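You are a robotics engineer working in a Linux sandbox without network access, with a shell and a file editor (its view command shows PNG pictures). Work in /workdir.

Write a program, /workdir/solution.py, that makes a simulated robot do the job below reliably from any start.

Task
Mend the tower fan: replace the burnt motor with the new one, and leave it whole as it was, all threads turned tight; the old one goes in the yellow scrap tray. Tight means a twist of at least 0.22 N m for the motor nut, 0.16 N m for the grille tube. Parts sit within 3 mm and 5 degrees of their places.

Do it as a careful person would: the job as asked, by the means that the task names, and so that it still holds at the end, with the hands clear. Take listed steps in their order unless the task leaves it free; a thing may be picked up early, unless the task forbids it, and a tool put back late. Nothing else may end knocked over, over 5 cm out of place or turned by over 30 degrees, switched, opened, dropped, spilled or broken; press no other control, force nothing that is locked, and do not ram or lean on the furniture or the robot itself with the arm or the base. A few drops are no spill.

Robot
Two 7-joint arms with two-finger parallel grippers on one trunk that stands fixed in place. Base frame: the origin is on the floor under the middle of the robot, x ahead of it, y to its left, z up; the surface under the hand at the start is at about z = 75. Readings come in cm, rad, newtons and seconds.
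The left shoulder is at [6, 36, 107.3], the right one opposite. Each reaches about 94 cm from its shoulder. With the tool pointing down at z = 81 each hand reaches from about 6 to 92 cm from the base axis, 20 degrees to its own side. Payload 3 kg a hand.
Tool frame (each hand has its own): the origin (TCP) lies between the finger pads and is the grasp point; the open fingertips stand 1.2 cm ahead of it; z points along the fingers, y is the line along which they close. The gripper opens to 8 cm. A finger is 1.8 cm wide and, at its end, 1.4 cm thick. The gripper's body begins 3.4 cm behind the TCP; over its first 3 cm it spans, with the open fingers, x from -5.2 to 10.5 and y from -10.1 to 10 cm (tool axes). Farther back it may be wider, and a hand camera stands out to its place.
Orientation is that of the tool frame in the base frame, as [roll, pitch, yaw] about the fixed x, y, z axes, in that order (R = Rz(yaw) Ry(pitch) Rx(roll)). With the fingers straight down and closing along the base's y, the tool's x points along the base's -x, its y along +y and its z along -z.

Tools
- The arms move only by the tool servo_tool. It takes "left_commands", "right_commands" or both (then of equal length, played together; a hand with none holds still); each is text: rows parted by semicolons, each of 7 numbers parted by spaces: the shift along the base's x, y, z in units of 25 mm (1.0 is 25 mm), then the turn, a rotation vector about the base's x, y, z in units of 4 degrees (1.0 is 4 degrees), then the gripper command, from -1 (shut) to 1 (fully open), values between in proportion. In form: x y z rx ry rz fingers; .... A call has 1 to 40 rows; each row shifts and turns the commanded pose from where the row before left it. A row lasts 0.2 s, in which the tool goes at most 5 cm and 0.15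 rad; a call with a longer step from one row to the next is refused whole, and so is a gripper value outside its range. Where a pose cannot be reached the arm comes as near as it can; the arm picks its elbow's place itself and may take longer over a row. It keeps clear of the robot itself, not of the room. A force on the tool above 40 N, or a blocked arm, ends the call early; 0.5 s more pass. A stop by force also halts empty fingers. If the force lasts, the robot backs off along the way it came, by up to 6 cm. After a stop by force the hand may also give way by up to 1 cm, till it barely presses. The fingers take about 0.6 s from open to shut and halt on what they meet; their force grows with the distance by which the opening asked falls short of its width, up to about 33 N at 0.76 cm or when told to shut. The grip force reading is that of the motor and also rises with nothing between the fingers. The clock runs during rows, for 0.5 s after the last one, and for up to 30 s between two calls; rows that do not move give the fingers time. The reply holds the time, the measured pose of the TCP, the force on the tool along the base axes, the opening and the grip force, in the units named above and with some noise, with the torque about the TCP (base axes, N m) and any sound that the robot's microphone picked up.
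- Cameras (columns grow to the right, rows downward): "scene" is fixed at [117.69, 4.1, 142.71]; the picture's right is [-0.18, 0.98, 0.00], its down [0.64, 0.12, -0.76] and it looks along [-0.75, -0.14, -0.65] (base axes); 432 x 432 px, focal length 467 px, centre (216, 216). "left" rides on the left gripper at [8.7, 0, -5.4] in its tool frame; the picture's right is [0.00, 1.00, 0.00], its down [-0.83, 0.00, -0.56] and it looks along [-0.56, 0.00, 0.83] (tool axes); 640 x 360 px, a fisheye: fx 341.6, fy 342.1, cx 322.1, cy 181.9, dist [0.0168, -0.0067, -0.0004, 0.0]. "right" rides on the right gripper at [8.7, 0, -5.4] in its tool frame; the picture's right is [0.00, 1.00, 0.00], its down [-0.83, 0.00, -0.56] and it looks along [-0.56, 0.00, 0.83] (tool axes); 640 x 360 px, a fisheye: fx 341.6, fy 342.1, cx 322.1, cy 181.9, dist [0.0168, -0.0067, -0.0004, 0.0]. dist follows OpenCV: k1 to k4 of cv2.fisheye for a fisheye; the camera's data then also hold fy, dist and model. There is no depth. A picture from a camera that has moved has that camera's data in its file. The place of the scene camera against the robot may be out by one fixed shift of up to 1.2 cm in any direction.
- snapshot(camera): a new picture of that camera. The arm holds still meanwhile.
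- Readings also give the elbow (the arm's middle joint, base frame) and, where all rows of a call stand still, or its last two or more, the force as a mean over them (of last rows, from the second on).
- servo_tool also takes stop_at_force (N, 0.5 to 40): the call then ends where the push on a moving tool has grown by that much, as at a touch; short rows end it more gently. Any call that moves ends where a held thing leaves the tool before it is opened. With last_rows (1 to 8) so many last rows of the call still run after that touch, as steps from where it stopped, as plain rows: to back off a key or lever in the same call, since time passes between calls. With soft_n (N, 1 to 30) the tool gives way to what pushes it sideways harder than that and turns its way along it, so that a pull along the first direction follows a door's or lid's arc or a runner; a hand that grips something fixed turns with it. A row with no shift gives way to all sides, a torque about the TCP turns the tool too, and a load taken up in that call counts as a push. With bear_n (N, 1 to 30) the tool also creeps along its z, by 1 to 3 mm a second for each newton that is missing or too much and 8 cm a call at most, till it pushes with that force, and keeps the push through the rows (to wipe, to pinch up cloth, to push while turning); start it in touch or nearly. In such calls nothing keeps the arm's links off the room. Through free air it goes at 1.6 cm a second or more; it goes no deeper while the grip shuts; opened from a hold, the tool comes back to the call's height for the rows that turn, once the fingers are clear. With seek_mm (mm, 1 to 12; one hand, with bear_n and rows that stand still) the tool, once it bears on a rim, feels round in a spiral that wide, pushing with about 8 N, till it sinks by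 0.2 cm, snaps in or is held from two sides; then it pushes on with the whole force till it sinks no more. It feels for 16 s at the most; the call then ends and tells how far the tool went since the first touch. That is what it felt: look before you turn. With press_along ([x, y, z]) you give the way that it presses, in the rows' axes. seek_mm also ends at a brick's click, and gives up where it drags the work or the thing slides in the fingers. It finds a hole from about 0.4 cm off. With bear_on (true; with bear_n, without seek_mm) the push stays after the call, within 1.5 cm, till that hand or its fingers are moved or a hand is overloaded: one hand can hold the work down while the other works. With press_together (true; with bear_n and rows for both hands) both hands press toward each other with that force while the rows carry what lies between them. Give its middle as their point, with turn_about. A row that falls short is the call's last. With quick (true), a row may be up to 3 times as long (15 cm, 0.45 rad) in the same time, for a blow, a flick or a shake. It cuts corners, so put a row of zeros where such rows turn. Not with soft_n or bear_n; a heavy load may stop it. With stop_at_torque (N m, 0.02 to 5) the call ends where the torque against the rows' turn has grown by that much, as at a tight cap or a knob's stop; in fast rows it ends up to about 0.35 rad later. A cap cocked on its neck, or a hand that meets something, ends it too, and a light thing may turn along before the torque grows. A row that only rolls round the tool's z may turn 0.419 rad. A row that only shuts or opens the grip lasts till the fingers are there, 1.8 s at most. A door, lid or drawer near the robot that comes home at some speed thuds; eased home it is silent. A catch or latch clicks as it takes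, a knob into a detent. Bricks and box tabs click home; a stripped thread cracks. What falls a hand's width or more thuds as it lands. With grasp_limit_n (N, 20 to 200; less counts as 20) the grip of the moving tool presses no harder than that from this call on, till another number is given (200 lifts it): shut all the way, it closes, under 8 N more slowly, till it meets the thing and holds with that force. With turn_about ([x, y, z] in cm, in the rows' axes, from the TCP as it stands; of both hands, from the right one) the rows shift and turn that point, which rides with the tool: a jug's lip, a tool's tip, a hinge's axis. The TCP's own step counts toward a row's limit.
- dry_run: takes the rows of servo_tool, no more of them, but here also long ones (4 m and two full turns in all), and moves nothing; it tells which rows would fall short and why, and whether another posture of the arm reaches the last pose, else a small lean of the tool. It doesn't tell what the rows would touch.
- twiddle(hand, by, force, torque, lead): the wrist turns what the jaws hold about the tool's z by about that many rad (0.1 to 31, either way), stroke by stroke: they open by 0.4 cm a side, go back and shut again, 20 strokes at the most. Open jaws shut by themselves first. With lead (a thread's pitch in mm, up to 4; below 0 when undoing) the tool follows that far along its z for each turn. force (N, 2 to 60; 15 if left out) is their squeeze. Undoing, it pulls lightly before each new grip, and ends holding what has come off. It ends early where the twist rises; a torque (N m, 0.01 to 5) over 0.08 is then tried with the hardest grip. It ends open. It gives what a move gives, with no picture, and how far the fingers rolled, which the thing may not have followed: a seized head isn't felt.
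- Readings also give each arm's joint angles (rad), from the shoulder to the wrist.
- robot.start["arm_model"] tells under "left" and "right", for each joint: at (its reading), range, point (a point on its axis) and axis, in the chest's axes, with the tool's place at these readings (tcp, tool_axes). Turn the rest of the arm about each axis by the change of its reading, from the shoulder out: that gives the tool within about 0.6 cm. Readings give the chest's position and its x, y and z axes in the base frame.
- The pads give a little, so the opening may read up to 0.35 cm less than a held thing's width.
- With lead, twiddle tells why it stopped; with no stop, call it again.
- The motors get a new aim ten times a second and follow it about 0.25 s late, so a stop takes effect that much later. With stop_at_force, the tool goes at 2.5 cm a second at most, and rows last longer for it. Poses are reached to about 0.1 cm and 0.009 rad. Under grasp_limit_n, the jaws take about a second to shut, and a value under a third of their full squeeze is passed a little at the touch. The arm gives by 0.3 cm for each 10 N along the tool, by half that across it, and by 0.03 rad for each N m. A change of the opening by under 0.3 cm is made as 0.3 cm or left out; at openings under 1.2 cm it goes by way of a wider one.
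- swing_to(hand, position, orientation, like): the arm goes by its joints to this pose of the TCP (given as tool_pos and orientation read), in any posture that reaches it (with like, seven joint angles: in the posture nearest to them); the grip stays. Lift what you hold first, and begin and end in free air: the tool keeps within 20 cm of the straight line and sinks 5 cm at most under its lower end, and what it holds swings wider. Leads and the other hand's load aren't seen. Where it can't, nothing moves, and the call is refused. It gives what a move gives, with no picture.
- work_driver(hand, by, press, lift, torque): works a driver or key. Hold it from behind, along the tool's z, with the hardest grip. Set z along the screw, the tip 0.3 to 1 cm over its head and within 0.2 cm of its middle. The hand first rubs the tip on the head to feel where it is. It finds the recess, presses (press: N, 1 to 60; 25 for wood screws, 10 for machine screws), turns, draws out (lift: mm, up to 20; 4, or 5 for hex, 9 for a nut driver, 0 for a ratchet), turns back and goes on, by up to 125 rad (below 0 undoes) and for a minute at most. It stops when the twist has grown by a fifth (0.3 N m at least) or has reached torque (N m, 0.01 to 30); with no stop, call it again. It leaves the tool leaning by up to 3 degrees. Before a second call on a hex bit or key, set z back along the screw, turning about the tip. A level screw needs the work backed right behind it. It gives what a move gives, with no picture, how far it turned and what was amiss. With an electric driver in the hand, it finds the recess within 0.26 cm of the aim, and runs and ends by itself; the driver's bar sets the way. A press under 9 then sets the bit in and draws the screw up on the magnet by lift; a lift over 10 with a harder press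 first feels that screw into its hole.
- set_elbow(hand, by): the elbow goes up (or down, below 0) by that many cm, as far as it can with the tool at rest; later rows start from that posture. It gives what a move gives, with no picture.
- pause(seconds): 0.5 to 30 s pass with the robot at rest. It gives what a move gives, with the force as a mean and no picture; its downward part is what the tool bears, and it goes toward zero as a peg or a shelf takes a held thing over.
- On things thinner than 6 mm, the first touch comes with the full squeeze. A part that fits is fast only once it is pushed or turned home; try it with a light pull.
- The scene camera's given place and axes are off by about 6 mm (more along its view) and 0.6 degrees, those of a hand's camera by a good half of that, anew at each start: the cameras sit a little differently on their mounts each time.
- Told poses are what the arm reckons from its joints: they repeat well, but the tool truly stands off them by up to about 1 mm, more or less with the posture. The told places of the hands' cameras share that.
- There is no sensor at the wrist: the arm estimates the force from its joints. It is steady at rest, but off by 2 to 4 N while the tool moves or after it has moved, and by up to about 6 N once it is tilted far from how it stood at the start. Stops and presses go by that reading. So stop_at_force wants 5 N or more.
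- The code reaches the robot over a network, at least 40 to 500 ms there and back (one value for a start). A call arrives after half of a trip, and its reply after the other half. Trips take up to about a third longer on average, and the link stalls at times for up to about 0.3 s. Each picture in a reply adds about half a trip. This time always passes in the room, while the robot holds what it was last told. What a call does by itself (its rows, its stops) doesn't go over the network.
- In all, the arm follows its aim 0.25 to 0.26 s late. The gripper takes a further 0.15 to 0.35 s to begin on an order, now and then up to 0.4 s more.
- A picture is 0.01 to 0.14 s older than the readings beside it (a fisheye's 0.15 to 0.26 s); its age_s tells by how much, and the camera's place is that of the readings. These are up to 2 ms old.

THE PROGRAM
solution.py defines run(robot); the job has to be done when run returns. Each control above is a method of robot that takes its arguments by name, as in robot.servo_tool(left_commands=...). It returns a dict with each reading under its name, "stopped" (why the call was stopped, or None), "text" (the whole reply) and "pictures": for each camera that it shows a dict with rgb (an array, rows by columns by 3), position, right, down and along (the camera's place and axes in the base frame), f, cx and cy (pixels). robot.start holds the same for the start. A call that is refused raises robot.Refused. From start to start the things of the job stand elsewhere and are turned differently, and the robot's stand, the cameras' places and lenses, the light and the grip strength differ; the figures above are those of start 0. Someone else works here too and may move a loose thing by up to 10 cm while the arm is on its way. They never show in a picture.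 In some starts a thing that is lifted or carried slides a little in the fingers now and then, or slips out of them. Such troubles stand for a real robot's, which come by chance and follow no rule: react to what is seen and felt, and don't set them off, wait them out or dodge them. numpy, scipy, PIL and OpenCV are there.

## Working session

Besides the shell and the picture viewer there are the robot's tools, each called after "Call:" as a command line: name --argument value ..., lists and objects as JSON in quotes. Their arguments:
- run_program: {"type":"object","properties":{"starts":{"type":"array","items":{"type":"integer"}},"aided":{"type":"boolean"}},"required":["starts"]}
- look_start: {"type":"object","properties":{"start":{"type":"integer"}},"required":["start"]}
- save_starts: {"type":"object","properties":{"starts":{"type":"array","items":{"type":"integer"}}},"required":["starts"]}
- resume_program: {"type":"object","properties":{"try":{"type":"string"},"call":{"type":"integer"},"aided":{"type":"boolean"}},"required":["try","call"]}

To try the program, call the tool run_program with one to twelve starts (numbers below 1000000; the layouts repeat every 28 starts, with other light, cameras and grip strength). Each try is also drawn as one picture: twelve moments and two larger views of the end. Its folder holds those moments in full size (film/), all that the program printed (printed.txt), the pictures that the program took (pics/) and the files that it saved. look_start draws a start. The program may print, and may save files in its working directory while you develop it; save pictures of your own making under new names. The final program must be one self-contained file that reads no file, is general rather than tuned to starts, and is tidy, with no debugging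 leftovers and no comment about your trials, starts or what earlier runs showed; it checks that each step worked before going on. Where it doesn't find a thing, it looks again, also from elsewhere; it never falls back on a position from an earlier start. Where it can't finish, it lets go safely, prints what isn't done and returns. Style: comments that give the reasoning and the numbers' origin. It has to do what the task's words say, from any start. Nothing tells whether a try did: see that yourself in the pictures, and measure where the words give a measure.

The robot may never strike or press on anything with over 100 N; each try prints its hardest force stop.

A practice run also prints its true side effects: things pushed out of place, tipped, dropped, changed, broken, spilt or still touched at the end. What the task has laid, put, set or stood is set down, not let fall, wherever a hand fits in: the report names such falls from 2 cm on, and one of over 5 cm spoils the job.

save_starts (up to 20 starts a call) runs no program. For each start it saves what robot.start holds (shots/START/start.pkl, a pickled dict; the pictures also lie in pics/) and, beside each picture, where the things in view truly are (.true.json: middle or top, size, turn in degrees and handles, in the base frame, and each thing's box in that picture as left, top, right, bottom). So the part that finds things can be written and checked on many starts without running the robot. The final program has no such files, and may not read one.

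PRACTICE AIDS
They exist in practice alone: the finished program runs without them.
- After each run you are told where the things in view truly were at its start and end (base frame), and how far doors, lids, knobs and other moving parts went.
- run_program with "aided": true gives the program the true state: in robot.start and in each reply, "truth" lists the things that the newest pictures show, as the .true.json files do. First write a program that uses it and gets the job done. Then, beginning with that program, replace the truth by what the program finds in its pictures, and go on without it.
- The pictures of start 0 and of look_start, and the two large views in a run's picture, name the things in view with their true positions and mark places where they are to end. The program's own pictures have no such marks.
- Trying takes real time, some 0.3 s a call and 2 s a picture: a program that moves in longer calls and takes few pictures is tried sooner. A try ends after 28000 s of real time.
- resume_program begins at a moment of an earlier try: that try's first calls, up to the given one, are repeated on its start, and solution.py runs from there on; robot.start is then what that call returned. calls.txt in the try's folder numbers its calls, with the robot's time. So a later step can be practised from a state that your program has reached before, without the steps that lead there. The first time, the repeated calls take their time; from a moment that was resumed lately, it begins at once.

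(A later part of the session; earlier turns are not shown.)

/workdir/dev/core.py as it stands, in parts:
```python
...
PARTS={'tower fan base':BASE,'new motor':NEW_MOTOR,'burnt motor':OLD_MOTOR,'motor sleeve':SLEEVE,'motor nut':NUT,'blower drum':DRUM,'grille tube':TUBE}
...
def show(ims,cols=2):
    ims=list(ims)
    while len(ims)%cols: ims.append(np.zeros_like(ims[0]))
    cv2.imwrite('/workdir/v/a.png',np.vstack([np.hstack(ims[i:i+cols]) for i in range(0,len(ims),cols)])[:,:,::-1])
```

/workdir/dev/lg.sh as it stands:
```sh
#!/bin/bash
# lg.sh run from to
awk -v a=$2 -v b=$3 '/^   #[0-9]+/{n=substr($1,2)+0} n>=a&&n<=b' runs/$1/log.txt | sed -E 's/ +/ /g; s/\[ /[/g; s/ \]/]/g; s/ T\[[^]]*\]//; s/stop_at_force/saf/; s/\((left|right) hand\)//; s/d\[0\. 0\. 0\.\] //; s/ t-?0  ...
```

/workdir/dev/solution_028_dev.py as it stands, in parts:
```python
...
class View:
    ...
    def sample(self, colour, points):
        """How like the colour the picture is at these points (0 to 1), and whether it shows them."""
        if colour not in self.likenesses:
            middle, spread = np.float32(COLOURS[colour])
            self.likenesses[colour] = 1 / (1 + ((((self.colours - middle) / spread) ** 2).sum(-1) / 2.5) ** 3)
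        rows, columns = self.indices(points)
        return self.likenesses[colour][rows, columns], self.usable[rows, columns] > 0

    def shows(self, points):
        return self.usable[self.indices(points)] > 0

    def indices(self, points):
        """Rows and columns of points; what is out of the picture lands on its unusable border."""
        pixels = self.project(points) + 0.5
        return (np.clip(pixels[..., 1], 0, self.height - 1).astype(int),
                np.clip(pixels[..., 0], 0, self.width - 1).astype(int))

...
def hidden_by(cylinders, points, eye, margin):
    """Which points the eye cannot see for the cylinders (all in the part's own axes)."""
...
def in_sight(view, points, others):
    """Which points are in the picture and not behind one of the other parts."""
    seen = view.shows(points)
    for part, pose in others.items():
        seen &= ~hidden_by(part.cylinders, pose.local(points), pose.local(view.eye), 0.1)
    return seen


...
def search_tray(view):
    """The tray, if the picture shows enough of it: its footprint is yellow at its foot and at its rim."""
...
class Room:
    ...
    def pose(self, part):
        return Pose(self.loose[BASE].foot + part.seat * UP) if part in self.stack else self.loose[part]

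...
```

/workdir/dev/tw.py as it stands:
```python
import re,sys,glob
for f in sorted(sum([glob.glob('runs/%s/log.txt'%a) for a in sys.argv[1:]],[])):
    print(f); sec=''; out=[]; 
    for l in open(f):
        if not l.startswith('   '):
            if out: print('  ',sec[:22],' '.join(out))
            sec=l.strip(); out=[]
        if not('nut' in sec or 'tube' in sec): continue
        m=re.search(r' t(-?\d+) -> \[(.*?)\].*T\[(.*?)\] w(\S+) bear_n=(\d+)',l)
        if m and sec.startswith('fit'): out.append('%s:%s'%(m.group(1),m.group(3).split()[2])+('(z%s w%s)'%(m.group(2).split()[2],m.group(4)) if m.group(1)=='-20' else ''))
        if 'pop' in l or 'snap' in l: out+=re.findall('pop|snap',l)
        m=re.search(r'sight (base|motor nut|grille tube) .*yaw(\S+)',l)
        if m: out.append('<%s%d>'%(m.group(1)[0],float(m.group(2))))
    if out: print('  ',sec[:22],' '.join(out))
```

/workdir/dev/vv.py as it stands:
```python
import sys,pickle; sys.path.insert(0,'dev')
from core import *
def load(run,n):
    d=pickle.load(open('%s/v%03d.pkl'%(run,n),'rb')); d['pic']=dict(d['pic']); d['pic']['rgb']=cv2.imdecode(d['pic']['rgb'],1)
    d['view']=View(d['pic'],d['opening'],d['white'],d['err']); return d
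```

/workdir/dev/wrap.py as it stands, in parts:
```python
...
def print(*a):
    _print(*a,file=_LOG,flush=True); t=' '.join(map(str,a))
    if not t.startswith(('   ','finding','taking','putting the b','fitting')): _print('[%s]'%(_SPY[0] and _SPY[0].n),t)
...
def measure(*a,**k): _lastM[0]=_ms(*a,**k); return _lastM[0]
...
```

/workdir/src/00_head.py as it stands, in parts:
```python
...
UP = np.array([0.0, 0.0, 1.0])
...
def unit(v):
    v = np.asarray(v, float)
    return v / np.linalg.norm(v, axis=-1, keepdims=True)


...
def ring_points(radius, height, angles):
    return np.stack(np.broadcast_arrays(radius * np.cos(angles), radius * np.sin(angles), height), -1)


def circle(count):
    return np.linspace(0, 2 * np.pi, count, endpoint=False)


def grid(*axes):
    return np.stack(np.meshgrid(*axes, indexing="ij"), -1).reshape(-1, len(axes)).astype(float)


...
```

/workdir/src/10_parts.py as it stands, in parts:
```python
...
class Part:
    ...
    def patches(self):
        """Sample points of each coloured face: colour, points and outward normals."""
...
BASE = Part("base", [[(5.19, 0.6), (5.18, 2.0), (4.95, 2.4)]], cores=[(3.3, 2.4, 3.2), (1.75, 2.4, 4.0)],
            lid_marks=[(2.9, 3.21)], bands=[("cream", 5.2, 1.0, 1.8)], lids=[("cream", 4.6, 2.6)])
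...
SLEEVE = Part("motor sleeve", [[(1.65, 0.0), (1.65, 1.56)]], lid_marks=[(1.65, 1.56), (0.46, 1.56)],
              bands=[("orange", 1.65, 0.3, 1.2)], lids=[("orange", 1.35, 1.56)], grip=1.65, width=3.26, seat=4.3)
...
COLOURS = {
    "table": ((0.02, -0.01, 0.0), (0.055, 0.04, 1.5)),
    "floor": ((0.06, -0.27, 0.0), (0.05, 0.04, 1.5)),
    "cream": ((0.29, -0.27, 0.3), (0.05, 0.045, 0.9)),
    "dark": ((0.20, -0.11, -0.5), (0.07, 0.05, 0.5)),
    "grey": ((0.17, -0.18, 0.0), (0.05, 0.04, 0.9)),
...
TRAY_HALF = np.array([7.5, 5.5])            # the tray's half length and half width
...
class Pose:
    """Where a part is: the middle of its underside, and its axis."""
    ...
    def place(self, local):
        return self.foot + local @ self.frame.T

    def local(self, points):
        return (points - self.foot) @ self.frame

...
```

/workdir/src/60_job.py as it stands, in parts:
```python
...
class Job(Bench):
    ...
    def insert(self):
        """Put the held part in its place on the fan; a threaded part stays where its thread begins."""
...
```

View /workdir/v/a.png

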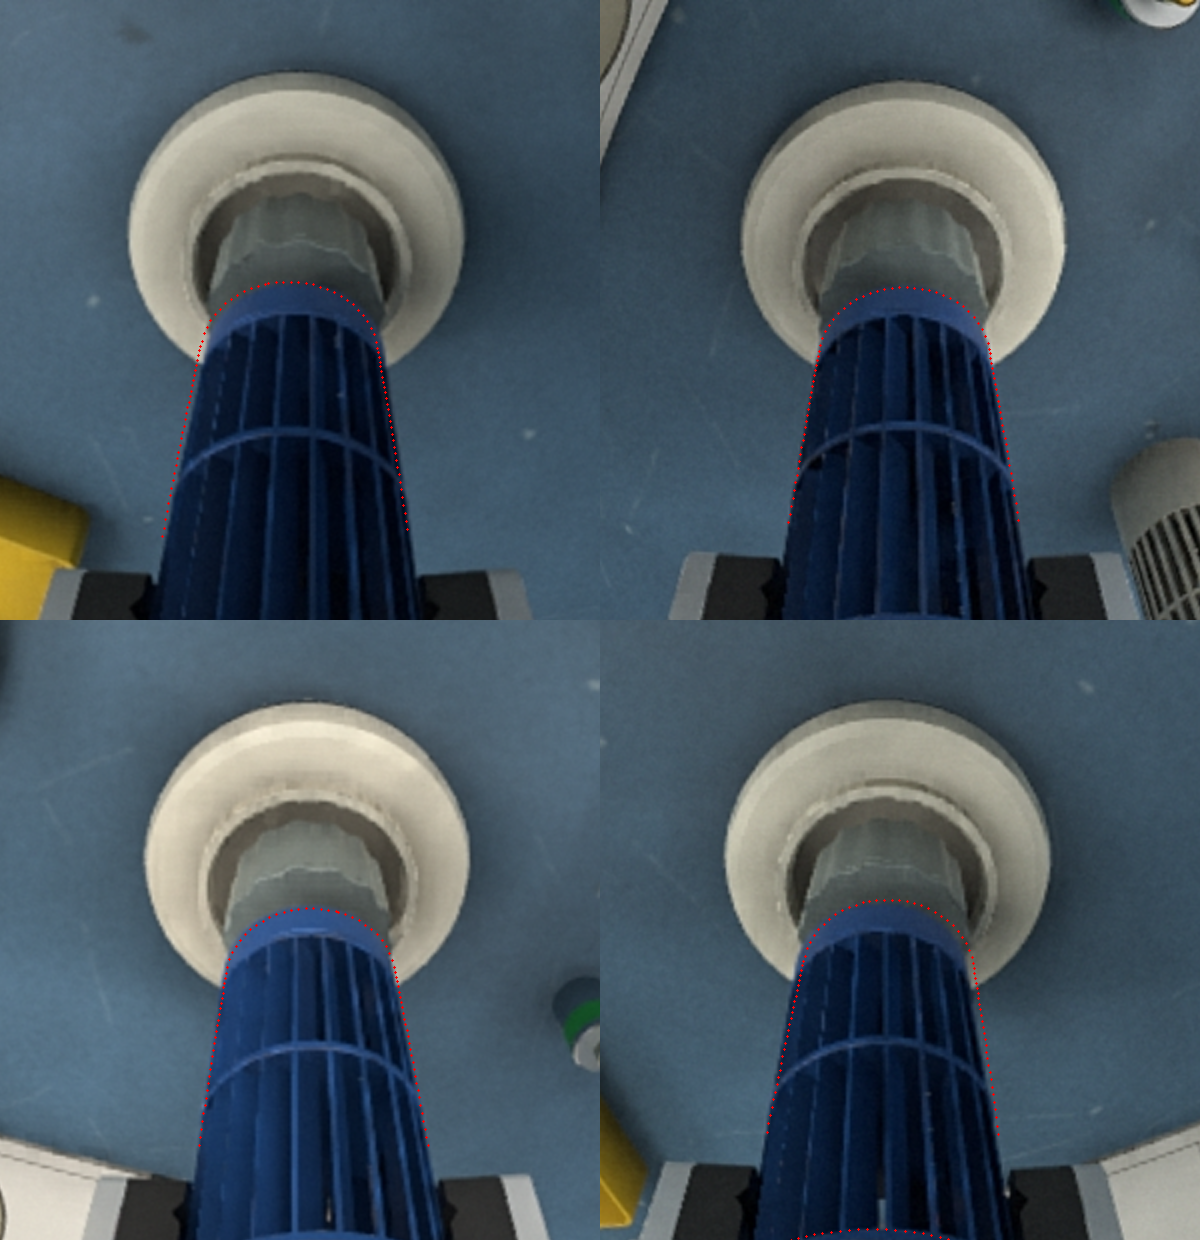

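```bash
cd /workdir && dev/lg.sh 029_start71 128 146 220; echo ...; dev/lg.sh 029_start71 196 206 220; echo; grep -n "again\|overload\|40 N\|limit" runs/029_start79/log.txt | cut -c1-300; python3 dev/tw.py '029*' | cut -c1-900
```

```text
 #128 269s(2) r n7 d[0. 0. 1.6] -> [74.97 -13.9 82.52] y17.8 l-0.2 F[0.2 0.5 -0.9] w3.19 saf=15 
 #129 look 
 held motor sleeve slide 0.00 best other e0.42 c0.93 nominal 
 #130 275s(8) r n25 d[-10.96 3.87 -4.24] t96 -> [64.1 -9.96 78.34] y114.6 l-0.2 F[-0.5 1.1 0.8] w3.19 
 #131 look 
 held motor sleeve slide 0.00 best other e0.22 c0.67 nominal 
 #132 277s(2) r n3 d[0. 0. -0.96] -> [64.09 -9.98 77.33] y114.5 l-0.2 F[-0.7 1. 1.3] w3.19 saf=8 
 #133 280s(5) r n13 d[0. 0. -1.35] -> [64.13 -9.99 76.67] y114.5 l-0.2 F[-0.6 -0.2 2.] w3.19 saf=5 stopped in row 10 : FORCE
 #134 281s(2) r n1 -> [64.13 -9.99 76.67] y114.5 l-0.2 F[-0.5 -0.2 2.] w5.08 
 #135 283s(1) r n5 d[0. 0. 2.99] -> [64.12 -10.01 79.63] y114.5 l-0.2 F[0.4 1.4 -1.] w5.08 
 #136 look 
 sight motor sleeve None e0.20 c0.39 FAILED
 #137 289s(5) r n27 d[-9.16 -4.02 26.37] t-90 -> [54.9 -14.04 106.04] y24.2 l0.0 F[-0.4 -0.4 -1.8] w5.08 
 #138 look 
 sight base [75.18 -13.81 75.] e0.99 c0.87 
again: the motor sleeve was not where it was expected
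 #139 292s(2) r n1 -> [54.91 -14.04 106.04] y24.2 l0.0 F[-0.1 -0.5 -1.9] w6.88 
 #140 298s(5) r n27 d[9.26 4.13 -26.38] t90 -> [64.14 -9.89 79.62] y114.2 l-0.1 F[0.2 0.4 1.1] w6.88 
 #141 look 
 sight motor sleeve None e0.19 c0.39 FAILED
 #142 304s(5) r n27 d[-9.1 -4.12 26.38] t-90 -> [55.1 -14.05 106.02] y24.3 l0.1 F[-1. -1. -0.6] w6.88 
 #143 look 
 sight base [75.17 -13.84 75.] e1.00 c0.85 
again: the motor sleeve was not where it was expected
 #144 307s(1) r n1 -> [55.1 -14.05 106.02] y24.3 l0.1 F[-1. -1.2 -0.7] w8.00 
 #145 313s(5) r n27 d[9.05 4.11 -26.36] t90 -> [64.14 -9.85 79.65] y113.8 l-0.1 F[2. 0.8 -0.1] w8.00 
 #146 look 
 sight motor sleeve [64.13 -9.92 75.] e1.00 c0.72 
putting the burnt motor in the tray
...
 #196 399s(5) r n17 d[-0.04 0.01 -2.26] -> [75.12 -13.92 80.97] y17.9 l-0.2 F[-0.9 2. 4.6] w3.16 saf=6 
 #197 401s(2) r n1 -> [75.11 -13.92 80.97] y17.9 l-0.1 F[0.6 2.3 -0.7] w5.05 
 #198 403s(1) r n6 d[0. 0. 4.43] -> [75.07 -13.91 85.11] y17.9 l0.3 F[-0.5 2.2 -0.6] w5.05 
 #199 look 
 sight base [75.11 -13.89 75.] e0.97 c0.97 
 sight motor sleeve [75.12 -13.93 79.31] e0.97 c1.00 
fitting the motor nut
 #200 405s(1) r n1 -> [75.07 -13.92 85.1] y17.9 l0.3 F[-0.5 2.2 -0.3] w6.14 
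 #201 407s(2) r n9 d[-12.99 -4.08 -3.83] -> [62.08 -18.02 81.24] y17.4 l-0.2 F[-2. 1.7 -0.1] w6.14 
 #202 look 
 sight motor nut None nothing FAILED
 #203 411s(2) r n15 d[-9.53 -3.03 24.76] -> [52.54 -21.02 106.02] y17.8 l-0.0 F[0.7 0.7 -0.1] w6.14 
 #204 look NOTICED motor nut [62.08 -18. 75.]->[54.66 -22.82 75.] 
 sight base [75.26 -13.9 75.] e0.99 c0.84 
again: the motor nut was not where it was expected
 #205 414s(2) r n1 -> [52.54 -21.01 106.04] y17.8 l-0.0 F[0.8 0.7 0.3] w7.94 
 #206 415s(1) r n1 -> [52.54 -21.01 106.04] y17.8 l-0.0 F[1. 0.6 0.2] w6.14 

386:   #306 607s(2) l n5 d[0. 0. 0.] t-5 -> [77.21 15.91 80.33] y-110.8 l-0.1 F[-4.9  2.6  2. ] T[-0.19 -0.27 -0.04] w4.29 bear_n=18 stopped in row 3 (left hand): the force on the tool passed its limit at 40 N (the readings are from after the stop)
406:again: the blower drum slid in the fingers
runs/029_start56/log.txt
runs/029_start58/log.txt
   fitting the motor nut 0:-0.13 -229:-0.09 0:-0.12 -229:-0.12 0:-0.03 -229:-0.18 0:-0.02 -229:-0.18 0:-0.07 -184:0.03 -5:-0.05 -5:0.14 -5:0.32 -5:0.38
   fitting the grille tub 0:-0.02 -255:0.03 0:-0.01 -255:-0.05 pop 0:-0.05 -210:0.12 snap -5:0.37 -5:0.38 -5:0.6 0:-0.12
runs/029_start61/log.txt
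   taking off the grille  pop snap
   fitting the motor nut 0:-0.05 -229:0.12 0:0.21 -229:0.05 0:0.15 -229:-0.05 0:0.11 -229:0.14 0:0.08 -184:0.42 -5:0.39 -5:0.56 -5:0.61
   fitting the grille tub 0:0.08 -255:0.07 0:-0.23 -255:0.16 0:0.05 -210:0.06 -5:0.16 -5:0.15 -5:0.16 -5:0.13 -5:0.23 -5:0.18 -5:0.2 -5:0.33 -5:0.29 0:-0.08
runs/029_start62/log.txt
   fitting the motor nut 0:0.23 -229:0.21 0:0.19 -229:0.23 0:0.24 -229:-0.04 0:0.04 -229:0.16 0:0.15 -184:0.47 -5:0.61 -5:0.55 -5:0.53
   fitting the grille tub 0:0.1 -255:0.04 0:0.01 -255:0.1 0:0.05 -210:0.17 -5:0.19 -5:0.24 -5:0.36 -5:0.3 -5:0.4 0:0.22
runs/029_start64/log.txt
runs/029_start67/log.txt
   fitting the motor nut 0:0.02 -229:-0.07 0:-0.12 -229:-0.12 0:-0.1 -229:-0.02 0:-0.01 -229:-0.14 0:-0.03 -184:0.15 -5:0.39 -5:0.3 -5:0.38
   fitting the grille tub 0:0.01 -255:-0.12 0:-0.07 -255:-0.06 0:0.04 -210:0.02 -5:0.02 -5:0.02 -5:0.07 -5:0.11 -5:0.1 -5:0.08 -5:0.1 -5:0.09 -5:0.12 0:-0.05 0:-0.03 -5:0.08 -5:0.1 -5:0.13 -5:0.07 -5:0.05 -5:0.12 -5:0.1 -5:0.04 -5:-0.09 0:-0.06 0:-0.05 -5:0.03 -5:-0.04 -5:-0.02 -5:-0.06 -5:-0.04 -5:0. -5:0.06 -5:0.16 -5:0.07 0:-0.09 0:-0.1 -5:0.12 -5:0.11 -5:0.18 -5:0.1 -5:0.03 -5:0.01 -5:0.06 -5:0.12 -5:0.04 0:-0.05 0:-0.03 -5:0.04 -5:0.06 -5:0.12 -5:0.1 -5:0.01 -5:-0.01 -5:0.08 -5:0.12 -5:0.04 0:-0.14 0:-0.13
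runs/029_start68/log.txt
   fitting the motor nut 0:0. -229:-0.04 0:-0.02 -229:0.08 0:0.14 -229:-0.03 0:0. -229:-0.11 0:-0.1 -184:0.08 -5:0.19 -5:0.24 -5:0.33 -5:0.34 -5:0.33
   fitting the grille tub 0:0.07 -255:0.07 0:0.06 -255:0.01 0:-0.02 -210:0.23 -5:0.25 -5:0.33 -5:0.26 -5:0.13 -5:0.08 -5:0.05 -5:0.27 -5:0.33 -5:0.07 0:-0.03 0:-0.01 -5:0.39 -5:0.31 -5:0.64 0:0.
runs/029_start71/log.txt
   fitting the grille tub 0:-0.05 -255:0.03 0:0.09 -255:0.08 0:-0.04 -210:0.19 -5:0.05 -5:0.18 -5:0.14 -5:0.49 -5:0.72 0:-0.14
runs/029_start76/log.txt
   fitting the motor nut 0:-0.1 -229:0. 0:-0.13 -229:0.01 0:0.07 -229:-0.05 0:-0.02 -229:-0.05 0:0.12 -184:0.46 -5:0.51 -5:0.48 -5:0.52
   fitting the grille tub 0:0.11 -255:-0.19 0:0.07 pop -255:-0.03 snap 0:-0.09 -210:0.34 -5:0.32 -5:0.17 -5:0.14 -5:0.17 -5:0.22 -5:0.2 -5:0.11 -5:0.13 -5:0.14 0:-0.08 0:-0.07 -5:0.06 -5:0.13 -5:0.16 -5:0.03 -5:0.01 -5:0.04 -5:0.1 -5:0.06 -5:0.05 pop 0:-0.09 snap 0:-0.09 -5:0.56 -5:0.68 -5:0.75 0:-0.1
runs/029_start78/log.txt
   fitting the motor nut 0:0.31 -229:-0.07 0:0.15 -229:0.15 0:0.12 -229:-0.04 0:0.17 -229:0.06 0:0.19 -184:0.38 -5:0.37 -5:0.55 -5:0.69
   fitting the grille tub 0:0.04 -255:0.11 0:0.13 -255:0.19 0:-0.02 -210:0.14 -5:0.17 -5:0.27 -5:0.16 -5:0.17 -5:0.19 -5:0.4 -5:0.18 -5:0.32 -5:0.31 0:0.11 0:0.1 -5:0.24 -5:0.39 -5:0.72 0:0.22
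runs/029_start79/log.txt
   fitting the motor nut 0:-0.17 -229:0.09 0:-0.14 -229:-0.11 0:-0.09 -229:-0.11 0:-0.02 -229:-0.06 0:0.04 -184:0.25 -5:0.34 -5:-0.04 -5:0.17 -5:0.54 -5:0.37
   fitting the grille tub 0:-0.08 -255:0.11 0:-0.13 -255:-0.01 0:-0.03 -210:0.18 -5:0.21 -5:0.13 -5:0.04 -5:0.25 -5:0.48 0:-0.14
runs/029_start82/log.txt
   fitting the motor nut 0:-0.02 -229:0.09 0:0.15 -229:0.12 0:0.14 -229:0.11 0:0.07 -229:0.05 0:0.02 -184:0.31 -5:0.45 -5:0.55 -5:0.38
   fitting the grille tub 0:0.14 -255:-0.02 0:0.14 -255:-0.09 0:0.18 -210:0.14 -5:0.17 -5:0.09 -5:0.08 -5:0.11 -5:0.1 -5:0.19 -5:0.09 -5:0.14 -5:0.18 0:0.02 0:0.02 -5:0.1 -5:0.26 -5:0.51 -5:0.52 0:-0.07
```

```bash
cd /workdir && cat > dev/tw.py <<'E'
import re,sys,glob
for f in sorted(sum([glob.glob('runs/%s/log.txt'%a) for a in sys.argv[2:]],[])):
    print(f); sec=''; out=[]
    for l in list(open(f))+['end']:
        if not l.startswith(('   ','again')):
            if out: print('  ',' '.join(out))
            sec=l.strip(); out=[]
        if not(sec.startswith('fit') and sys.argv[1] in sec): continue
        if l.startswith('again'): out.append('\n    AGAIN')
        m=re.search(r' t(-?\d+) -> \[(.*?)\].*F\[(.*?)\] T\[(.*?)\] w(\S+) bear_n=(\d+)',l)
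        if m:
            t,z,tz=int(m.group(1)),m.group(2).split()[2],m.group(4).split()[2]
            out.append(tz if t==-5 and len(out) and 'z' not in out[-1][:0] and last==-5 else '%s[%d z%s w%s] %s'%('\n     ' if t==0 else '',t,z,m.group(5),tz)); last=t
        if 'pop' in l or 'snap' in l: out+=re.findall('pop|snap',l)
E
python3 dev/tw.py tube '029*' | cut -c1-250
```

```text
runs/029_start56/log.txt
runs/029_start58/log.txt
   
     [0 z90.27 w5.62] -0.02 [-255 z90.08 w5.62] 0.03 
     [0 z90.06 w5.66] -0.01 [-255 z89.86 w5.66] -0.05 pop 
     [0 z89.77 w5.62] -0.05 [-210 z89.6 w5.62] 0.12 snap [-5 z89.6 w5.62] 0.37 0.38 0.6 
     [0 z91.42 w5.69] -0.12
runs/029_start61/log.txt
   
     [0 z90.29 w5.61] 0.08 [-255 z90.05 w5.61] 0.07 
     [0 z90.12 w5.68] -0.23 [-255 z89.89 w5.68] 0.16 
     [0 z89.83 w5.68] 0.05 [-210 z89.66 w5.68] 0.06 [-5 z89.65 w5.68] 0.16 0.15 0.16 0.13 0.23 0.18 0.2 0.33 0.29 
     [0 z91.37 w5.71] -0.08
runs/029_start62/log.txt
   
     [0 z90.17 w5.61] 0.1 [-255 z89.92 w5.61] 0.04 
     [0 z89.99 w5.68] 0.01 [-255 z89.77 w5.68] 0.1 
     [0 z89.79 w5.71] 0.05 [-210 z89.61 w5.71] 0.17 [-5 z89.6 w5.71] 0.19 0.24 0.36 0.3 0.4 
     [0 z91.33 w5.75] 0.22
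runs/029_start64/log.txt
runs/029_start67/log.txt
   
     [0 z90.24 w5.63] 0.01 [-255 z90.11 w5.63] -0.12 
     [0 z89.99 w5.63] -0.07 [-255 z89.84 w5.63] -0.06 
     [0 z89.87 w5.71] 0.04 [-210 z89.73 w5.71] 0.02 [-5 z89.72 w5.71] 0.02 0.02 0.07 0.11 0.1 0.08 0.1 0.09 0.12 
     [0 z89.64 w5.71] -0.05 
     [0 z89.63 w5.71] -0.03 [-5 z89.62 w5.71] 0.08 0.1 0.13 0.07 0.05 0.12 0.1 0.04 -0.09 
     [0 z89.66 w5.71] -0.06 
     [0 z89.66 w5.71] -0.05 [-5 z89.65 w5.71] 0.03 -0.04 -0.02 -0.06 -0.04 0. 0.06 0.16 0.07 
     [0 z89.66 w5.71] -0.09 
     [0 z89.66 w5.71] -0.1 [-5 z89.64 w5.71] 0.12 0.11 0.18 0.1 0.03 0.01 0.06 0.12 0.04 
     [0 z89.7 w5.71] -0.05 
     [0 z89.7 w5.71] -0.03 [-5 z89.68 w5.71] 0.04 0.06 0.12 0.1 0.01 -0.01 0.08 0.12 0.04 
     [0 z89.71 w5.71] -0.14 
     [0 z89.7 w5.71] -0.13 
    AGAIN 
     [0 z89.66 w5.71] -0.02 
     [0 z89.66 w5.71] -0.01 [-5 z89.68 w5.71] 0.09 0.1 0.1 0.11 0.08 -0.01 -0.05 0. 0.06 
     [0 z89.7 w5.71] -0.05 
     [0 z89.7 w5.71] -0.03 [-5 z89.69 w5.71] 0.07 0. 0.06 0.21 0.08 -0.04 0.1 0.53 0.36 
     [0 z91.35 w5.63] -0.04
runs/029_start68/log.txt
   
     [0 z90.28 w5.62] 0.07 [-255 z90.07 w5.62] 0.07 
     [0 z90.04 w5.70] 0.06 [-255 z89.85 w5.70] 0.01 
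     [0 z89.84 w5.66] -0.02 [-210 z89.67 w5.66] 0.23 [-5 z89.67 w5.66] 0.25 0.33 0.26 0.13 0.08 0.05 0.27 0.33 0.07 
     [0 z89.72 w5.66] -0.03 
     [0 z89.72 w5.66] -0.01 [-5 z89.59 w5.66] 0.39 0.31 0.64 
     [0 z91.3 w5.66] 0.
runs/029_start71/log.txt
   
     [0 z90.23 w5.64] -0.05 [-255 z89.98 w5.64] 0.03 
     [0 z90.08 w5.64] 0.09 [-255 z89.86 w5.64] 0.08 
     [0 z89.75 w5.70] -0.04 [-210 z89.55 w5.70] 0.19 [-5 z89.55 w5.70] 0.05 0.18 0.14 0.49 0.72 
     [0 z91.31 w5.70] -0.14
runs/029_start76/log.txt
   
     [0 z90.24 w5.65] 0.11 [-255 z89.99 w5.63] -0.19 
     [0 z90. w5.61] 0.07 pop [-255 z89.74 w5.61] -0.03 snap 
     [0 z89.87 w5.68] -0.09 [-210 z89.7 w5.68] 0.34 [-5 z89.7 w5.68] 0.32 0.17 0.14 0.17 0.22 0.2 0.11 0.13 0.14 
     [0 z89.71 w5.68] -0.08 
     [0 z89.71 w5.68] -0.07 [-5 z89.71 w5.68] 0.06 0.13 0.16 0.03 0.01 0.04 0.1 0.06 0.05 pop 
     [0 z89.58 w5.61] -0.09 snap 
     [0 z89.57 w5.61] -0.09 [-5 z89.56 w5.59] 0.56 0.68 0.75 
     [0 z91.38 w5.72] -0.1
runs/029_start78/log.txt
   
     [0 z90.3 w5.62] 0.04 [-255 z90.06 w5.62] 0.11 
     [0 z90.02 w5.69] 0.13 [-255 z89.78 w5.69] 0.19 
     [0 z89.81 w5.69] -0.02 [-210 z89.64 w5.69] 0.14 [-5 z89.63 w5.69] 0.17 0.27 0.16 0.17 0.19 0.4 0.18 0.32 0.31 
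     [0 z89.71 w5.66] 0.11 
     [0 z89.71 w5.66] 0.1 [-5 z89.7 w5.62] 0.24 0.39 0.72 
     [0 z91.37 w5.66] 0.22
runs/029_start79/log.txt
   
     [0 z90.31 w5.70] -0.08 [-255 z90.11 w5.70] 0.11 
     [0 z90.02 w5.62] -0.13 [-255 z89.8 w5.62] -0.01 
     [0 z89.86 w5.70] -0.03 [-210 z89.69 w5.66] 0.18 [-5 z89.68 w5.66] 0.21 0.13 0.04 0.25 0.48 
     [0 z91.37 w5.62] -0.14
runs/029_start82/log.txt
   
     [0 z90.3 w5.61] 0.14 [-255 z90.04 w5.61] -0.02 
     [0 z90.04 w5.67] 0.14 [-255 z89.82 w5.67] -0.09 
     [0 z89.82 w5.70] 0.18 [-210 z89.64 w5.70] 0.14 [-5 z89.63 w5.70] 0.17 0.09 0.08 0.11 0.1 0.19 0.09 0.14 0.18 
     [0 z89.64 w5.64] 0.02 
     [0 z89.64 w5.64] 0.02 [-5 z89.57 w5.64] 0.1 0.26 0.51 0.52 
     [0 z91.27 w5.70] -0.07
```

```bash
cd /workdir && dev/lg.sh 029_start79 296 324 250; grep -n "#30[3-9]" runs/029_start79/log.txt | cut -c1-400
```

```text
 #296 583s(4) l n1 -> [77.07 15.98 80.71] y79.1 l-0.1 F[0.9 0.8 0.] w4.45 
 #297 585s(3) l n4 -> [77.08 15.98 80.71] y79.1 l-0.1 F[-7.2 2.6 14.7] w4.45 bear_n=14 
 #298 590s(21) l n23 t-229 -> [76.97 15.74 80.51] y-149.4 l0.0 F[-11.1 0.4 14.1] w4.45 bear_n=14 
 #299 592s(9) l n1 -> [76.97 15.74 80.51] y-149.4 l0.0 F[-1.2 0.5 0.] w6.12 
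 #300 595s(13) l n12 d[0. 0. 1.41] t229 -> [77.04 15.96 81.17] y79.4 l-0.4 F[-0.1 0.2 -1.1] w6.12 
 #301 597s(4) l n3 d[-0.02 -0.01 -0.57] -> [77.07 15.93 80.63] y79.2 l-0.4 F[-0.2 -0.1 0.4] w6.12 
 #302 598s(6) l n1 -> [77.08 15.92 80.63] y79.2 l-0.3 F[0.4 0. 0.] w4.45 
 #303 600s(12) l n4 -> [77.08 15.92 80.62] y79.1 l-0.2 F[-6.1 1.7 13.7] w4.45 bear_n=14 
 #304 604s(17) l n19 t-184 -> [77.22 15.9 80.52] y-103.7 l-0.1 F[-4.4 2.8 15.3] w4.45 bear_n=14 
 #305 606s(3) l n5 t-5 -> [77.21 15.88 80.45] y-108.6 l0.0 F[-4.6 0.7 18.] w4.41 bear_n=18 
 #306 607s(2) l n5 t-5 -> [77.21 15.91 80.33] y-110.8 l-0.1 F[-4.9 2.6 2.] w4.29 bear_n=18 stopped in row 3 : the force on the tool passed its limit at 40 N (the readings are from after the stop)
 #307 609s(4) l n5 t-5 -> [77.41 15.98 80.3] y-115.0 l0.1 F[-6.7 3.9 18.2] w4.33 bear_n=18 
 #308 611s(3) l n5 t-5 -> [77.42 15.93 80.25] y-119.8 l0.2 F[-6.1 3.7 20.5] w4.33 bear_n=18 
 #309 612s(2) l n5 t-5 -> [77.43 15.91 80.12] y-124.8 l0.0 F[-2.6 1.7 17.6] w4.37 bear_n=18 
 #310 614s(3) l n1 -> [77.42 15.91 80.12] y-124.8 l0.0 F[0.5 1. -0.2] w6.19 
 #311 617s(1) l n8 d[0. 0. 6.45] -> [77.25 15.86 85.44] y-125.8 l-0.1 F[0.6 1.8 -0.7] w6.19 
 #312 look 
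 sight base [77.61 16.22 75.] e0.89 c0.91 
 sight motor nut [77.61 16.23 78.] e0.74 c0.83 
fitting the blower drum
 #313 618s(1) l n1 -> [77.25 15.86 85.44] y-125.8 l-0.1 F[0.8 1.8 -0.6] w5.78 
 #314 625s(5) l n30 d[2.84 28.18 2.96] t132 -> [80.03 44.12 88.44] y6.0 l0.1 F[-0.4 0.3 0.] w5.78 
 #315 look 
 sight blower drum [80.09 44.05 75.] e0.88 c0.90 
 #316 627s(1) l n3 d[0.06 -0.07 -0.04] -> [80.13 44. 88.41] y6.4 l0.0 F[0.1 -0.1 -1.5] w5.78 
 #317 630s(5) l n13 d[-0.04 0.05 -5.81] -> [80.08 44.02 82.57] y6.4 l0.0 F[0.4 0.8 0.4] w5.78 saf=8 
 #318 632s(4) l n1 -> [80.09 44. 82.57] y6.3 l0.0 F[0.4 0.8 0.4] w4.03 
 #319 634s(3) l n7 d[0. 0. 1.6] -> [80.06 44.01 84.24] y6.3 l0.0 F[-0.8 0.5 -0.7] w3.99 saf=15 
 #320 look 
 held blower drum slide 0.57 best other e0.90 c0.95 nominal 
again: the blower drum slid in the fingers
 #321 635s(2) l n1 -> [80.05 44.01 84.22] y6.3 l0.0 F[-0.7 0.6 -0.7] w3.99 
 #322 636s(2) l n2 d[0. 0. -0.38] -> [80.1 44.01 83.81] y6.4 l0.0 F[-0.1 0.3 -0.5] w3.99 saf=8 
 #323 639s(4) l n18 d[0. 0. -1.94] -> [80.13 44. 83.37] y6.3 l0.0 F[0.5 0.1 -0.8] w3.99 saf=5 stopped in row 9 : FORCE
 #324 640s(2) l n1 -> [80.13 44. 83.36] y6.3 l0.0 F[0.5 0. -0.9] w5.78 
383:   #303 600s(12) l n4 d[0. 0. 0.] t0 -> [77.08 15.92 80.62] y79.1 l-0.2 F[-6.1  1.7 13.7] T[-0.08  0.11  0.04] w4.45 bear_n=14 
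384:   #304 604s(17) l n19 d[0. 0. 0.] t-184 -> [77.22 15.9  80.52] y-103.7 l-0.1 F[-4.4  2.8 15.3] T[-0.4   0.24  0.25] w4.45 bear_n=14 
385:   #305 606s(3) l n5 d[0. 0. 0.] t-5 -> [77.21 15.88 80.45] y-108.6 l0.0 F[-4.6  0.7 18. ] T[-0.18  0.06  0.34] w4.41 bear_n=18 
386:   #306 607s(2) l n5 d[0. 0. 0.] t-5 -> [77.21 15.91 80.33] y-110.8 l-0.1 F[-4.9  2.6  2. ] T[-0.19 -0.27 -0.04] w4.29 bear_n=18 stopped in row 3 (left hand): the force on the tool passed its limit at 40 N (the readings are from after the stop)
387:   #307 609s(4) l n5 d[0. 0. 0.] t-5 -> [77.41 15.98 80.3 ] y-115.0 l0.1 F[-6.7  3.9 18.2] T[-0.4   0.02  0.17] w4.33 bear_n=18 
388:   #308 611s(3) l n5 d[0. 0. 0.] t-5 -> [77.42 15.93 80.25] y-119.8 l0.2 F[-6.1  3.7 20.5] T[-0.28  0.03  0.54] w4.33 bear_n=18 
389:   #309 612s(2) l n5 d[0. 0. 0.] t-5 -> [77.43 15.91 80.12] y-124.8 l0.0 F[-2.6  1.7 17.6] T[-0.31  0.04  0.37] w4.37 bear_n=18 
```

```bash
cd /workdir && cat > dev/t9.py <<'E'
import sys; sys.path.insert(0,'dev')
from vv import *
ims=[]
for run,n,c in (('runs/029_start71',136,'orange'),('runs/029_start64',175,'yellow')):
    d=load(run,n); v=d['view']; v.sample(c,np.zeros((1,3)))
    ims+= [v.pic['rgb'],np.dstack([(v.likenesses[c]*255).astype(np.uint8)]*3)]
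    if c=='orange':
        p=Pose(np.array([64.13,-9.92,75]))
        for col,pts,nr in SLEEVE.patches: print(v.colours[v.indices(p.place(pts))].round(2)[v.shows(p.place(pts))].tolist())
show(ims)
E
python3 dev/t9.py | sed -E 's/([0-9]\.[0-9]{2})[0-9]*/\1/g'; cat dev/colstat.py
```

```text
[[0.51, -0.23, -0.72], [0.56, -0.31, -0.56], [0.64, -0.46, 0.25], [0.68, -0.49, 0.17], [1.22, -0.69, -2.75], [0.70, -0.56, 0.20], [0.69, -0.54, 0.21], [0.33, -0.14, -0.28], [0.64, -0.34, -0.87], [0.80, -0.81, -1.25], [0.88, -1.02, -1.28], [0.85, -0.77, -1.20], [0.56, -0.31, -0.56], [0.62, -0.43, 0.23], [0.62, -0.43, 0.30], [0.67, -0.5, 0.25], [0.70, -0.56, 0.21], [0.70, -0.56, 0.23], [0.69, -0.55, 0.25], [0.58, -0.36, -0.05], [0.67, -0.43, -0.72], [0.81, -0.83, -0.97], [0.87, -1.0, -0.93], [0.81, -0.76, -0.91]]
[[0.66, -0.46, 0.23], [0.63, -0.44, 0.30], [0.64, -0.44, 0.28], [0.68, -0.50, 0.25], [0.70, -0.56, 0.23], [0.70, -0.57, 0.25], [0.70, -0.57, 0.25], [0.69, -0.54, 0.23], [0.69, -0.56, 0.20], [0.70, -0.56, 0.10], [0.73, -0.60, 0.09], [0.69, -0.51, 0.15]]
# colour statistics of parts on the table, from the saved looks (aided: truth; unaided: the program's own poses)
import sys; sys.path.insert(0,'dev')
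from vv import *
import collections,os
want=sys.argv[1]; part=[p for n,p in PARTS.items() if want in n][0]
for run in sorted(sum([glob.glob('runs/'+a) for a in sys.argv[2:]],[])):
    out=collections.defaultdict(list); sc=[]
    for f in sorted(glob.glob(run+'/v*.pkl')):
        d=load(run,int(f[-7:-4])); v=d['view']
        tp=true_poses(d['truth']) or {p:Pose(*d['loose'][p.name]) for p in PARTS.values() if p.name in d['loose']}
        if part not in tp or tp[part].foot[2]>75.5: continue
        if d['held'] and d['held'][0]==part.name: continue
        others={p:q for p,q in tp.items() if p is not part}
        if d['held']: others[[p for p in PARTS.values() if p.name==d['held'][0]][0]]=Pose(v.tool_pos+v.tool_rot@d['held'][1],v.tool_rot@d['held'][2])
        p=tp[part]
        if not in_sight(v,p.place(np.vstack([ring_points(part.radius,z,circle(8)) for z in(0,part.height)])),others).all() or np.linalg.norm(v.eye-p.foot)>45: continue
        s=measure(v,part,Pose(p.foot),others)
        if s.edges<0.7: continue
        sc.append(s.colours)
        for i,(colour,points,normals) in enumerate(part.patches):
            w=s.pose.foot+points; seen=(unit(v.eye-w)*normals).sum(1)>0.2
            if seen.sum()>2: r,c=v.indices(w[seen]); out[i,colour].append(v.colours[r,c])
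    if sc:
        print(run,'n%d colours min %.2f med %.2f'%(len(sc),min(sc),np.median(sc)))
        for k,a in out.items(): a=np.vstack(a); print('      ',k,np.percentile(a,15,axis=0),np.median(a,0),np.percentile(a,85,axis=0))
```

View /workdir/v/a.png

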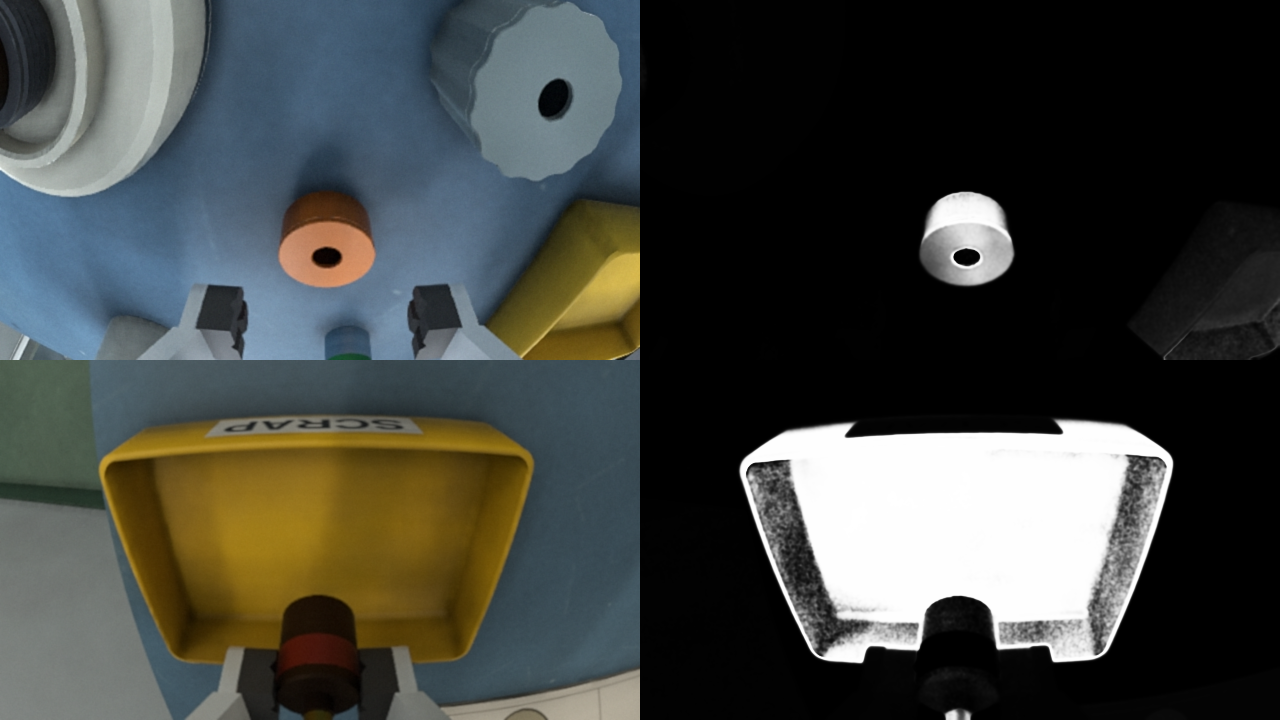

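```bash
cd /workdir && cat > dev/colall.py <<'E'
# samples of every patch of every part, from all saved looks -> dev/colours.pkl
import sys; sys.path.insert(0,'dev')
from vv import *
import collections,os,multiprocessing as mp
BY={p.name:p for p in PARTS.values()}
def one(run):
    out=[]
    for f in sorted(glob.glob(run+'/v*.pkl'))[:110]:
        d=load(run,int(f[-7:-4])); v=d['view']
        tp={BY[n]:Pose(*q) for n,q in d['loose'].items()}
        if BASE not in tp: continue
        for n in d['stack']: tp[BY[n]]=Pose(tp[BASE].foot+BY[n].seat*UP)
        if d['held']: tp[BY[d['held'][0]]]=Pose(v.tool_pos+v.tool_rot@d['held'][1],v.tool_rot@d['held'][2])
        for part,p in tp.items():
            if part.name in d['stack'][:-1] or np.linalg.norm(v.eye-p.foot)>45: continue
            others={a:q for a,q in tp.items() if a is not part}
            if in_sight(v,p.place(np.vstack([ring_points(part.radius,z,circle(8)) for z in(0,part.height)])),others).mean()<.5: continue
            s=measure(v,part,p,others,(.3,.3,.3*(part.name in d['stack']),0,0,0))
            if s.edges<0.75: continue
            eye=s.pose.local(v.eye)
            for i,(colour,points,normals) in enumerate(part.patches):
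                w=s.pose.place(points); seen=((unit(eye-points)*normals).sum(1)>0.2)&in_sight(v,w,others)&~hidden_by(part.cylinders,points+.25*normals,eye,0)
                if seen.sum()>2: out.append((run[5:],f[-7:-4],part.name,i,colour,v.colours[v.indices(w[seen])]))
        t=search_tray(v)
        if t:
            rim=grid(np.linspace(-1,1,9),np.linspace(-1,1,7))*(TRAY_HALF-.7); w=t.place(np.column_stack([rim,np.full(len(rim),3.2)])); s=in_sight(v,w,tp)
            if s.sum()>10: out.append((run[5:],f[-7:-4],'tray',0,'yellow',v.colours[v.indices(w[s])]))
    return out
if __name__=='__main__':
    old=pickle.load(open('dev/colours.pkl','rb')) if os.path.exists('dev/colours.pkl') else []
    done={o[0] for o in old}
    runs=[r for r in sorted(sum([glob.glob('runs/'+a) for a in sys.argv[1:]],[])) if r[5:] not in done]
    with mp.Pool(2) as P: new=sum(P.map(one,runs),[])
    pickle.dump(old+new,open('dev/colours.pkl','wb')); print(len(old+new))
E
cat > dev/colrep.py <<'E'
import sys; sys.path.insert(0,'dev')
from vv import *
import collections
D=pickle.load(open('dev/colours.pkl','rb')); G=collections.defaultdict(list)
BY={p.name:p for p in PARTS.values()}
for run,n,p,i,c,a in D: G[p,i,BY[p].patches[i][0] if p in BY else c].append((run,n,a))
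def like(c,a):
    m,s=np.array(COLOURS[c]); return 1/(1+((((a-m)/s)**2).sum(-1)/2.5)**3)
for k in sorted(G):
    A=np.vstack([g[2] for g in G[k]]); L=np.array([like(k[2],g[2]).mean() for g in G[k]])
    runs=sorted({g[0] for g in G[k]}); R=[np.median([l for l,g in zip(L,G[k]) if g[0]==r]) for r in runs]
    w=G[k][np.argsort(L)[len(L)//50]]
    print('%-28s n%d like p2 %.2f p10 %.2f med %.2f worst run %.2f %s| p3 %s med %s p97 %s | weak %s'%(k,len(L),*np.percentile(L,[2,10,50]),min(R),runs[np.argmin(R)],*np.percentile(A,[3,50,97],axis=0),np.median(w[2],0)))
E
time python3 dev/colall.py '027*' '028*' '029*' && python3 dev/colrep.py
```

```text
7666
('base', 0, 'cream')         n511 like p2 0.43 p10 0.71 med 0.95 worst run 0.53 028_start23| p3 [ 0.22 -0.27 -0.2 ] med [ 0.28 -0.25  0.19] p97 [ 0.31 -0.19  0.56] | weak [ 0.24 -0.21 -0.1 ]
('base', 1, 'cream')         n994 like p2 0.76 p10 0.87 med 1.00 worst run 0.98 029_start76| p3 [ 0.26 -0.28  0.25] med [ 0.3  -0.26  0.61] p97 [ 0.32 -0.21  0.89] | weak [ 0.29 -0.26  0.7 ]
('blower drum', 0, 'blue')   n387 like p2 0.49 p10 0.61 med 0.91 worst run 0.79 028_start23| p3 [-0.79  0.18 -1.87] med [-0.45  0.39 -0.92] p97 [ 0.03  0.61 -0.1 ] | weak [ 0.    0.23 -0.64]
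('blower drum', 1, 'blue')   n328 like p2 0.57 p10 0.70 med 0.88 worst run 0.67 028_start14| p3 [-0.86  0.29 -2.09] med [-0.51  0.44 -1.24] p97 [-0.15  0.67 -0.64] | weak [-0.61  0.56 -2.07]
('blower drum', 2, 'pale blue') n261 like p2 0.62 p10 0.76 med 0.92 worst run 0.79 029_start64| p3 [-0.25  0.14 -0.8 ] med [-0.18  0.31 -0.32] p97 [0.07 0.35 0.19] | weak [ 0.07  0.15 -0.7 ]
('burnt motor', 0, 'soot')   n288 like p2 0.18 p10 0.47 med 0.75 worst run 0.32 029_start82| p3 [ 0.19 -2.04 -2.07] med [ 0.7  -1.45 -1.64] p97 [ 0.9  -0.06  0.07] | weak [ 0.47 -1.15  0.06]
('burnt motor', 1, 'red')    n320 like p2 0.45 p10 0.64 med 0.82 worst run 0.72 028_start10| p3 [ 0.63 -2.04 -1.63] med [ 1.05 -1.33 -1.18] p97 [ 1.38 -0.04 -0.51] | weak [ 1.37 -0.28 -1.  ]
('burnt motor', 2, 'burnt')  n310 like p2 0.61 p10 0.75 med 0.95 worst run 0.75 029_start56| p3 [ 0.45 -1.08 -1.89] med [ 0.54 -0.48 -1.13] p97 [ 0.65 -0.33 -0.67] | weak [ 0.49 -0.42 -0.6 ]
('grille tube', 0, 'cream')  n384 like p2 0.21 p10 0.57 med 0.98 worst run 0.51 028_start23| p3 [ 0.21 -0.29 -0.29] med [ 0.28 -0.25  0.15] p97 [ 0.31 -0.19  0.58] | weak [ 0.22 -0.18 -0.27]
('grille tube', 1, 'cream')  n337 like p2 0.12 p10 0.60 med 0.91 worst run 0.68 028_start23| p3 [ 0.22 -0.28 -0.07] med [ 0.28 -0.25  0.29] p97 [ 0.31 -0.18  0.62] | weak [ 0.23 -0.19 -0.05]
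('grille tube', 2, 'dark')   n322 like p2 0.23 p10 0.45 med 0.69 worst run 0.48 028_start23| p3 [ 0.05 -0.18 -1.05] med [ 0.16 -0.08 -0.75] p97 [ 0.25 -0.01 -0.32] | weak [ 0.08 -0.05 -1.15]
('grille tube', 3, 'dark')   n312 like p2 0.34 p10 0.74 med 0.99 worst run 0.95 027_start1| p3 [ 0.18 -0.16 -0.88] med [ 0.22 -0.11 -0.56] p97 [ 0.28 -0.08  0.04] | weak [ 0.27 -0.16  0.09]
('motor nut', 0, 'grey')     n381 like p2 0.14 p10 0.40 med 0.78 worst run 0.31 028_start23| p3 [ 0.09 -0.23 -0.79] med [ 0.16 -0.17 -0.27] p97 [ 0.23 -0.1   0.2 ] | weak [ 0.09 -0.11 -0.64]
('motor nut', 1, 'grey')     n387 like p2 0.73 p10 0.86 med 0.99 worst run 0.91 028_start10| p3 [ 0.16 -0.2  -0.25] med [ 0.19 -0.18  0.24] p97 [ 0.23 -0.16  0.62] | weak [ 0.22 -0.2   0.64]
('motor sleeve', 0, 'orange') n317 like p2 0.61 p10 0.76 med 0.93 worst run 0.80 028_start16| p3 [ 0.65 -1.46 -1.16] med [ 0.86 -0.99 -0.55] p97 [ 0.94 -0.42 -0.06] | weak [ 0.73 -0.56 -0.93]
('motor sleeve', 1, 'orange') n320 like p2 0.77 p10 0.93 med 1.00 worst run 0.96 029_start56| p3 [ 0.71 -1.17 -0.65] med [ 0.85 -0.93 -0.21] p97 [ 0.9  -0.56  0.29] | weak [ 0.72 -0.61  0.16]
('new motor', 0, 'green')    n346 like p2 0.72 p10 0.83 med 0.94 worst run 0.80 027_start3| p3 [-1.07 -0.89 -1.13] med [-0.82 -0.69 -0.79] p97 [-0.26 -0.29 -0.34] | weak [-1.03 -0.89 -0.9 ]
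('new motor', 1, 'brass')    n319 like p2 0.72 p10 0.80 med 0.91 worst run 0.80 028_start23| p3 [ 0.19 -1.43 -1.15] med [ 0.34 -0.94 -0.67] p97 [ 0.5  -0.33  0.07] | weak [ 0.25 -0.67 -0.63]
('new motor', 2, 'steel')    n350 like p2 0.67 p10 0.84 med 0.98 worst run 0.84 028_start20| p3 [ 0.18 -0.25 -0.26] med [ 0.23 -0.17  0.19] p97 [ 0.3  -0.12  0.92] | weak [ 0.29 -0.18  0.75]
('tray', 0, 'yellow')        n492 like p2 0.79 p10 0.82 med 0.90 worst run 0.82 029_start64| p3 [ 0.46 -2.16 -1.06] med [ 0.51 -1.46 -0.17] p97 [ 0.61 -1.04  0.3 ] | weak [ 0.49 -1.11  0.  ]
real	2m9.607s
user	4m15.567s
sys	0m1.751s
```

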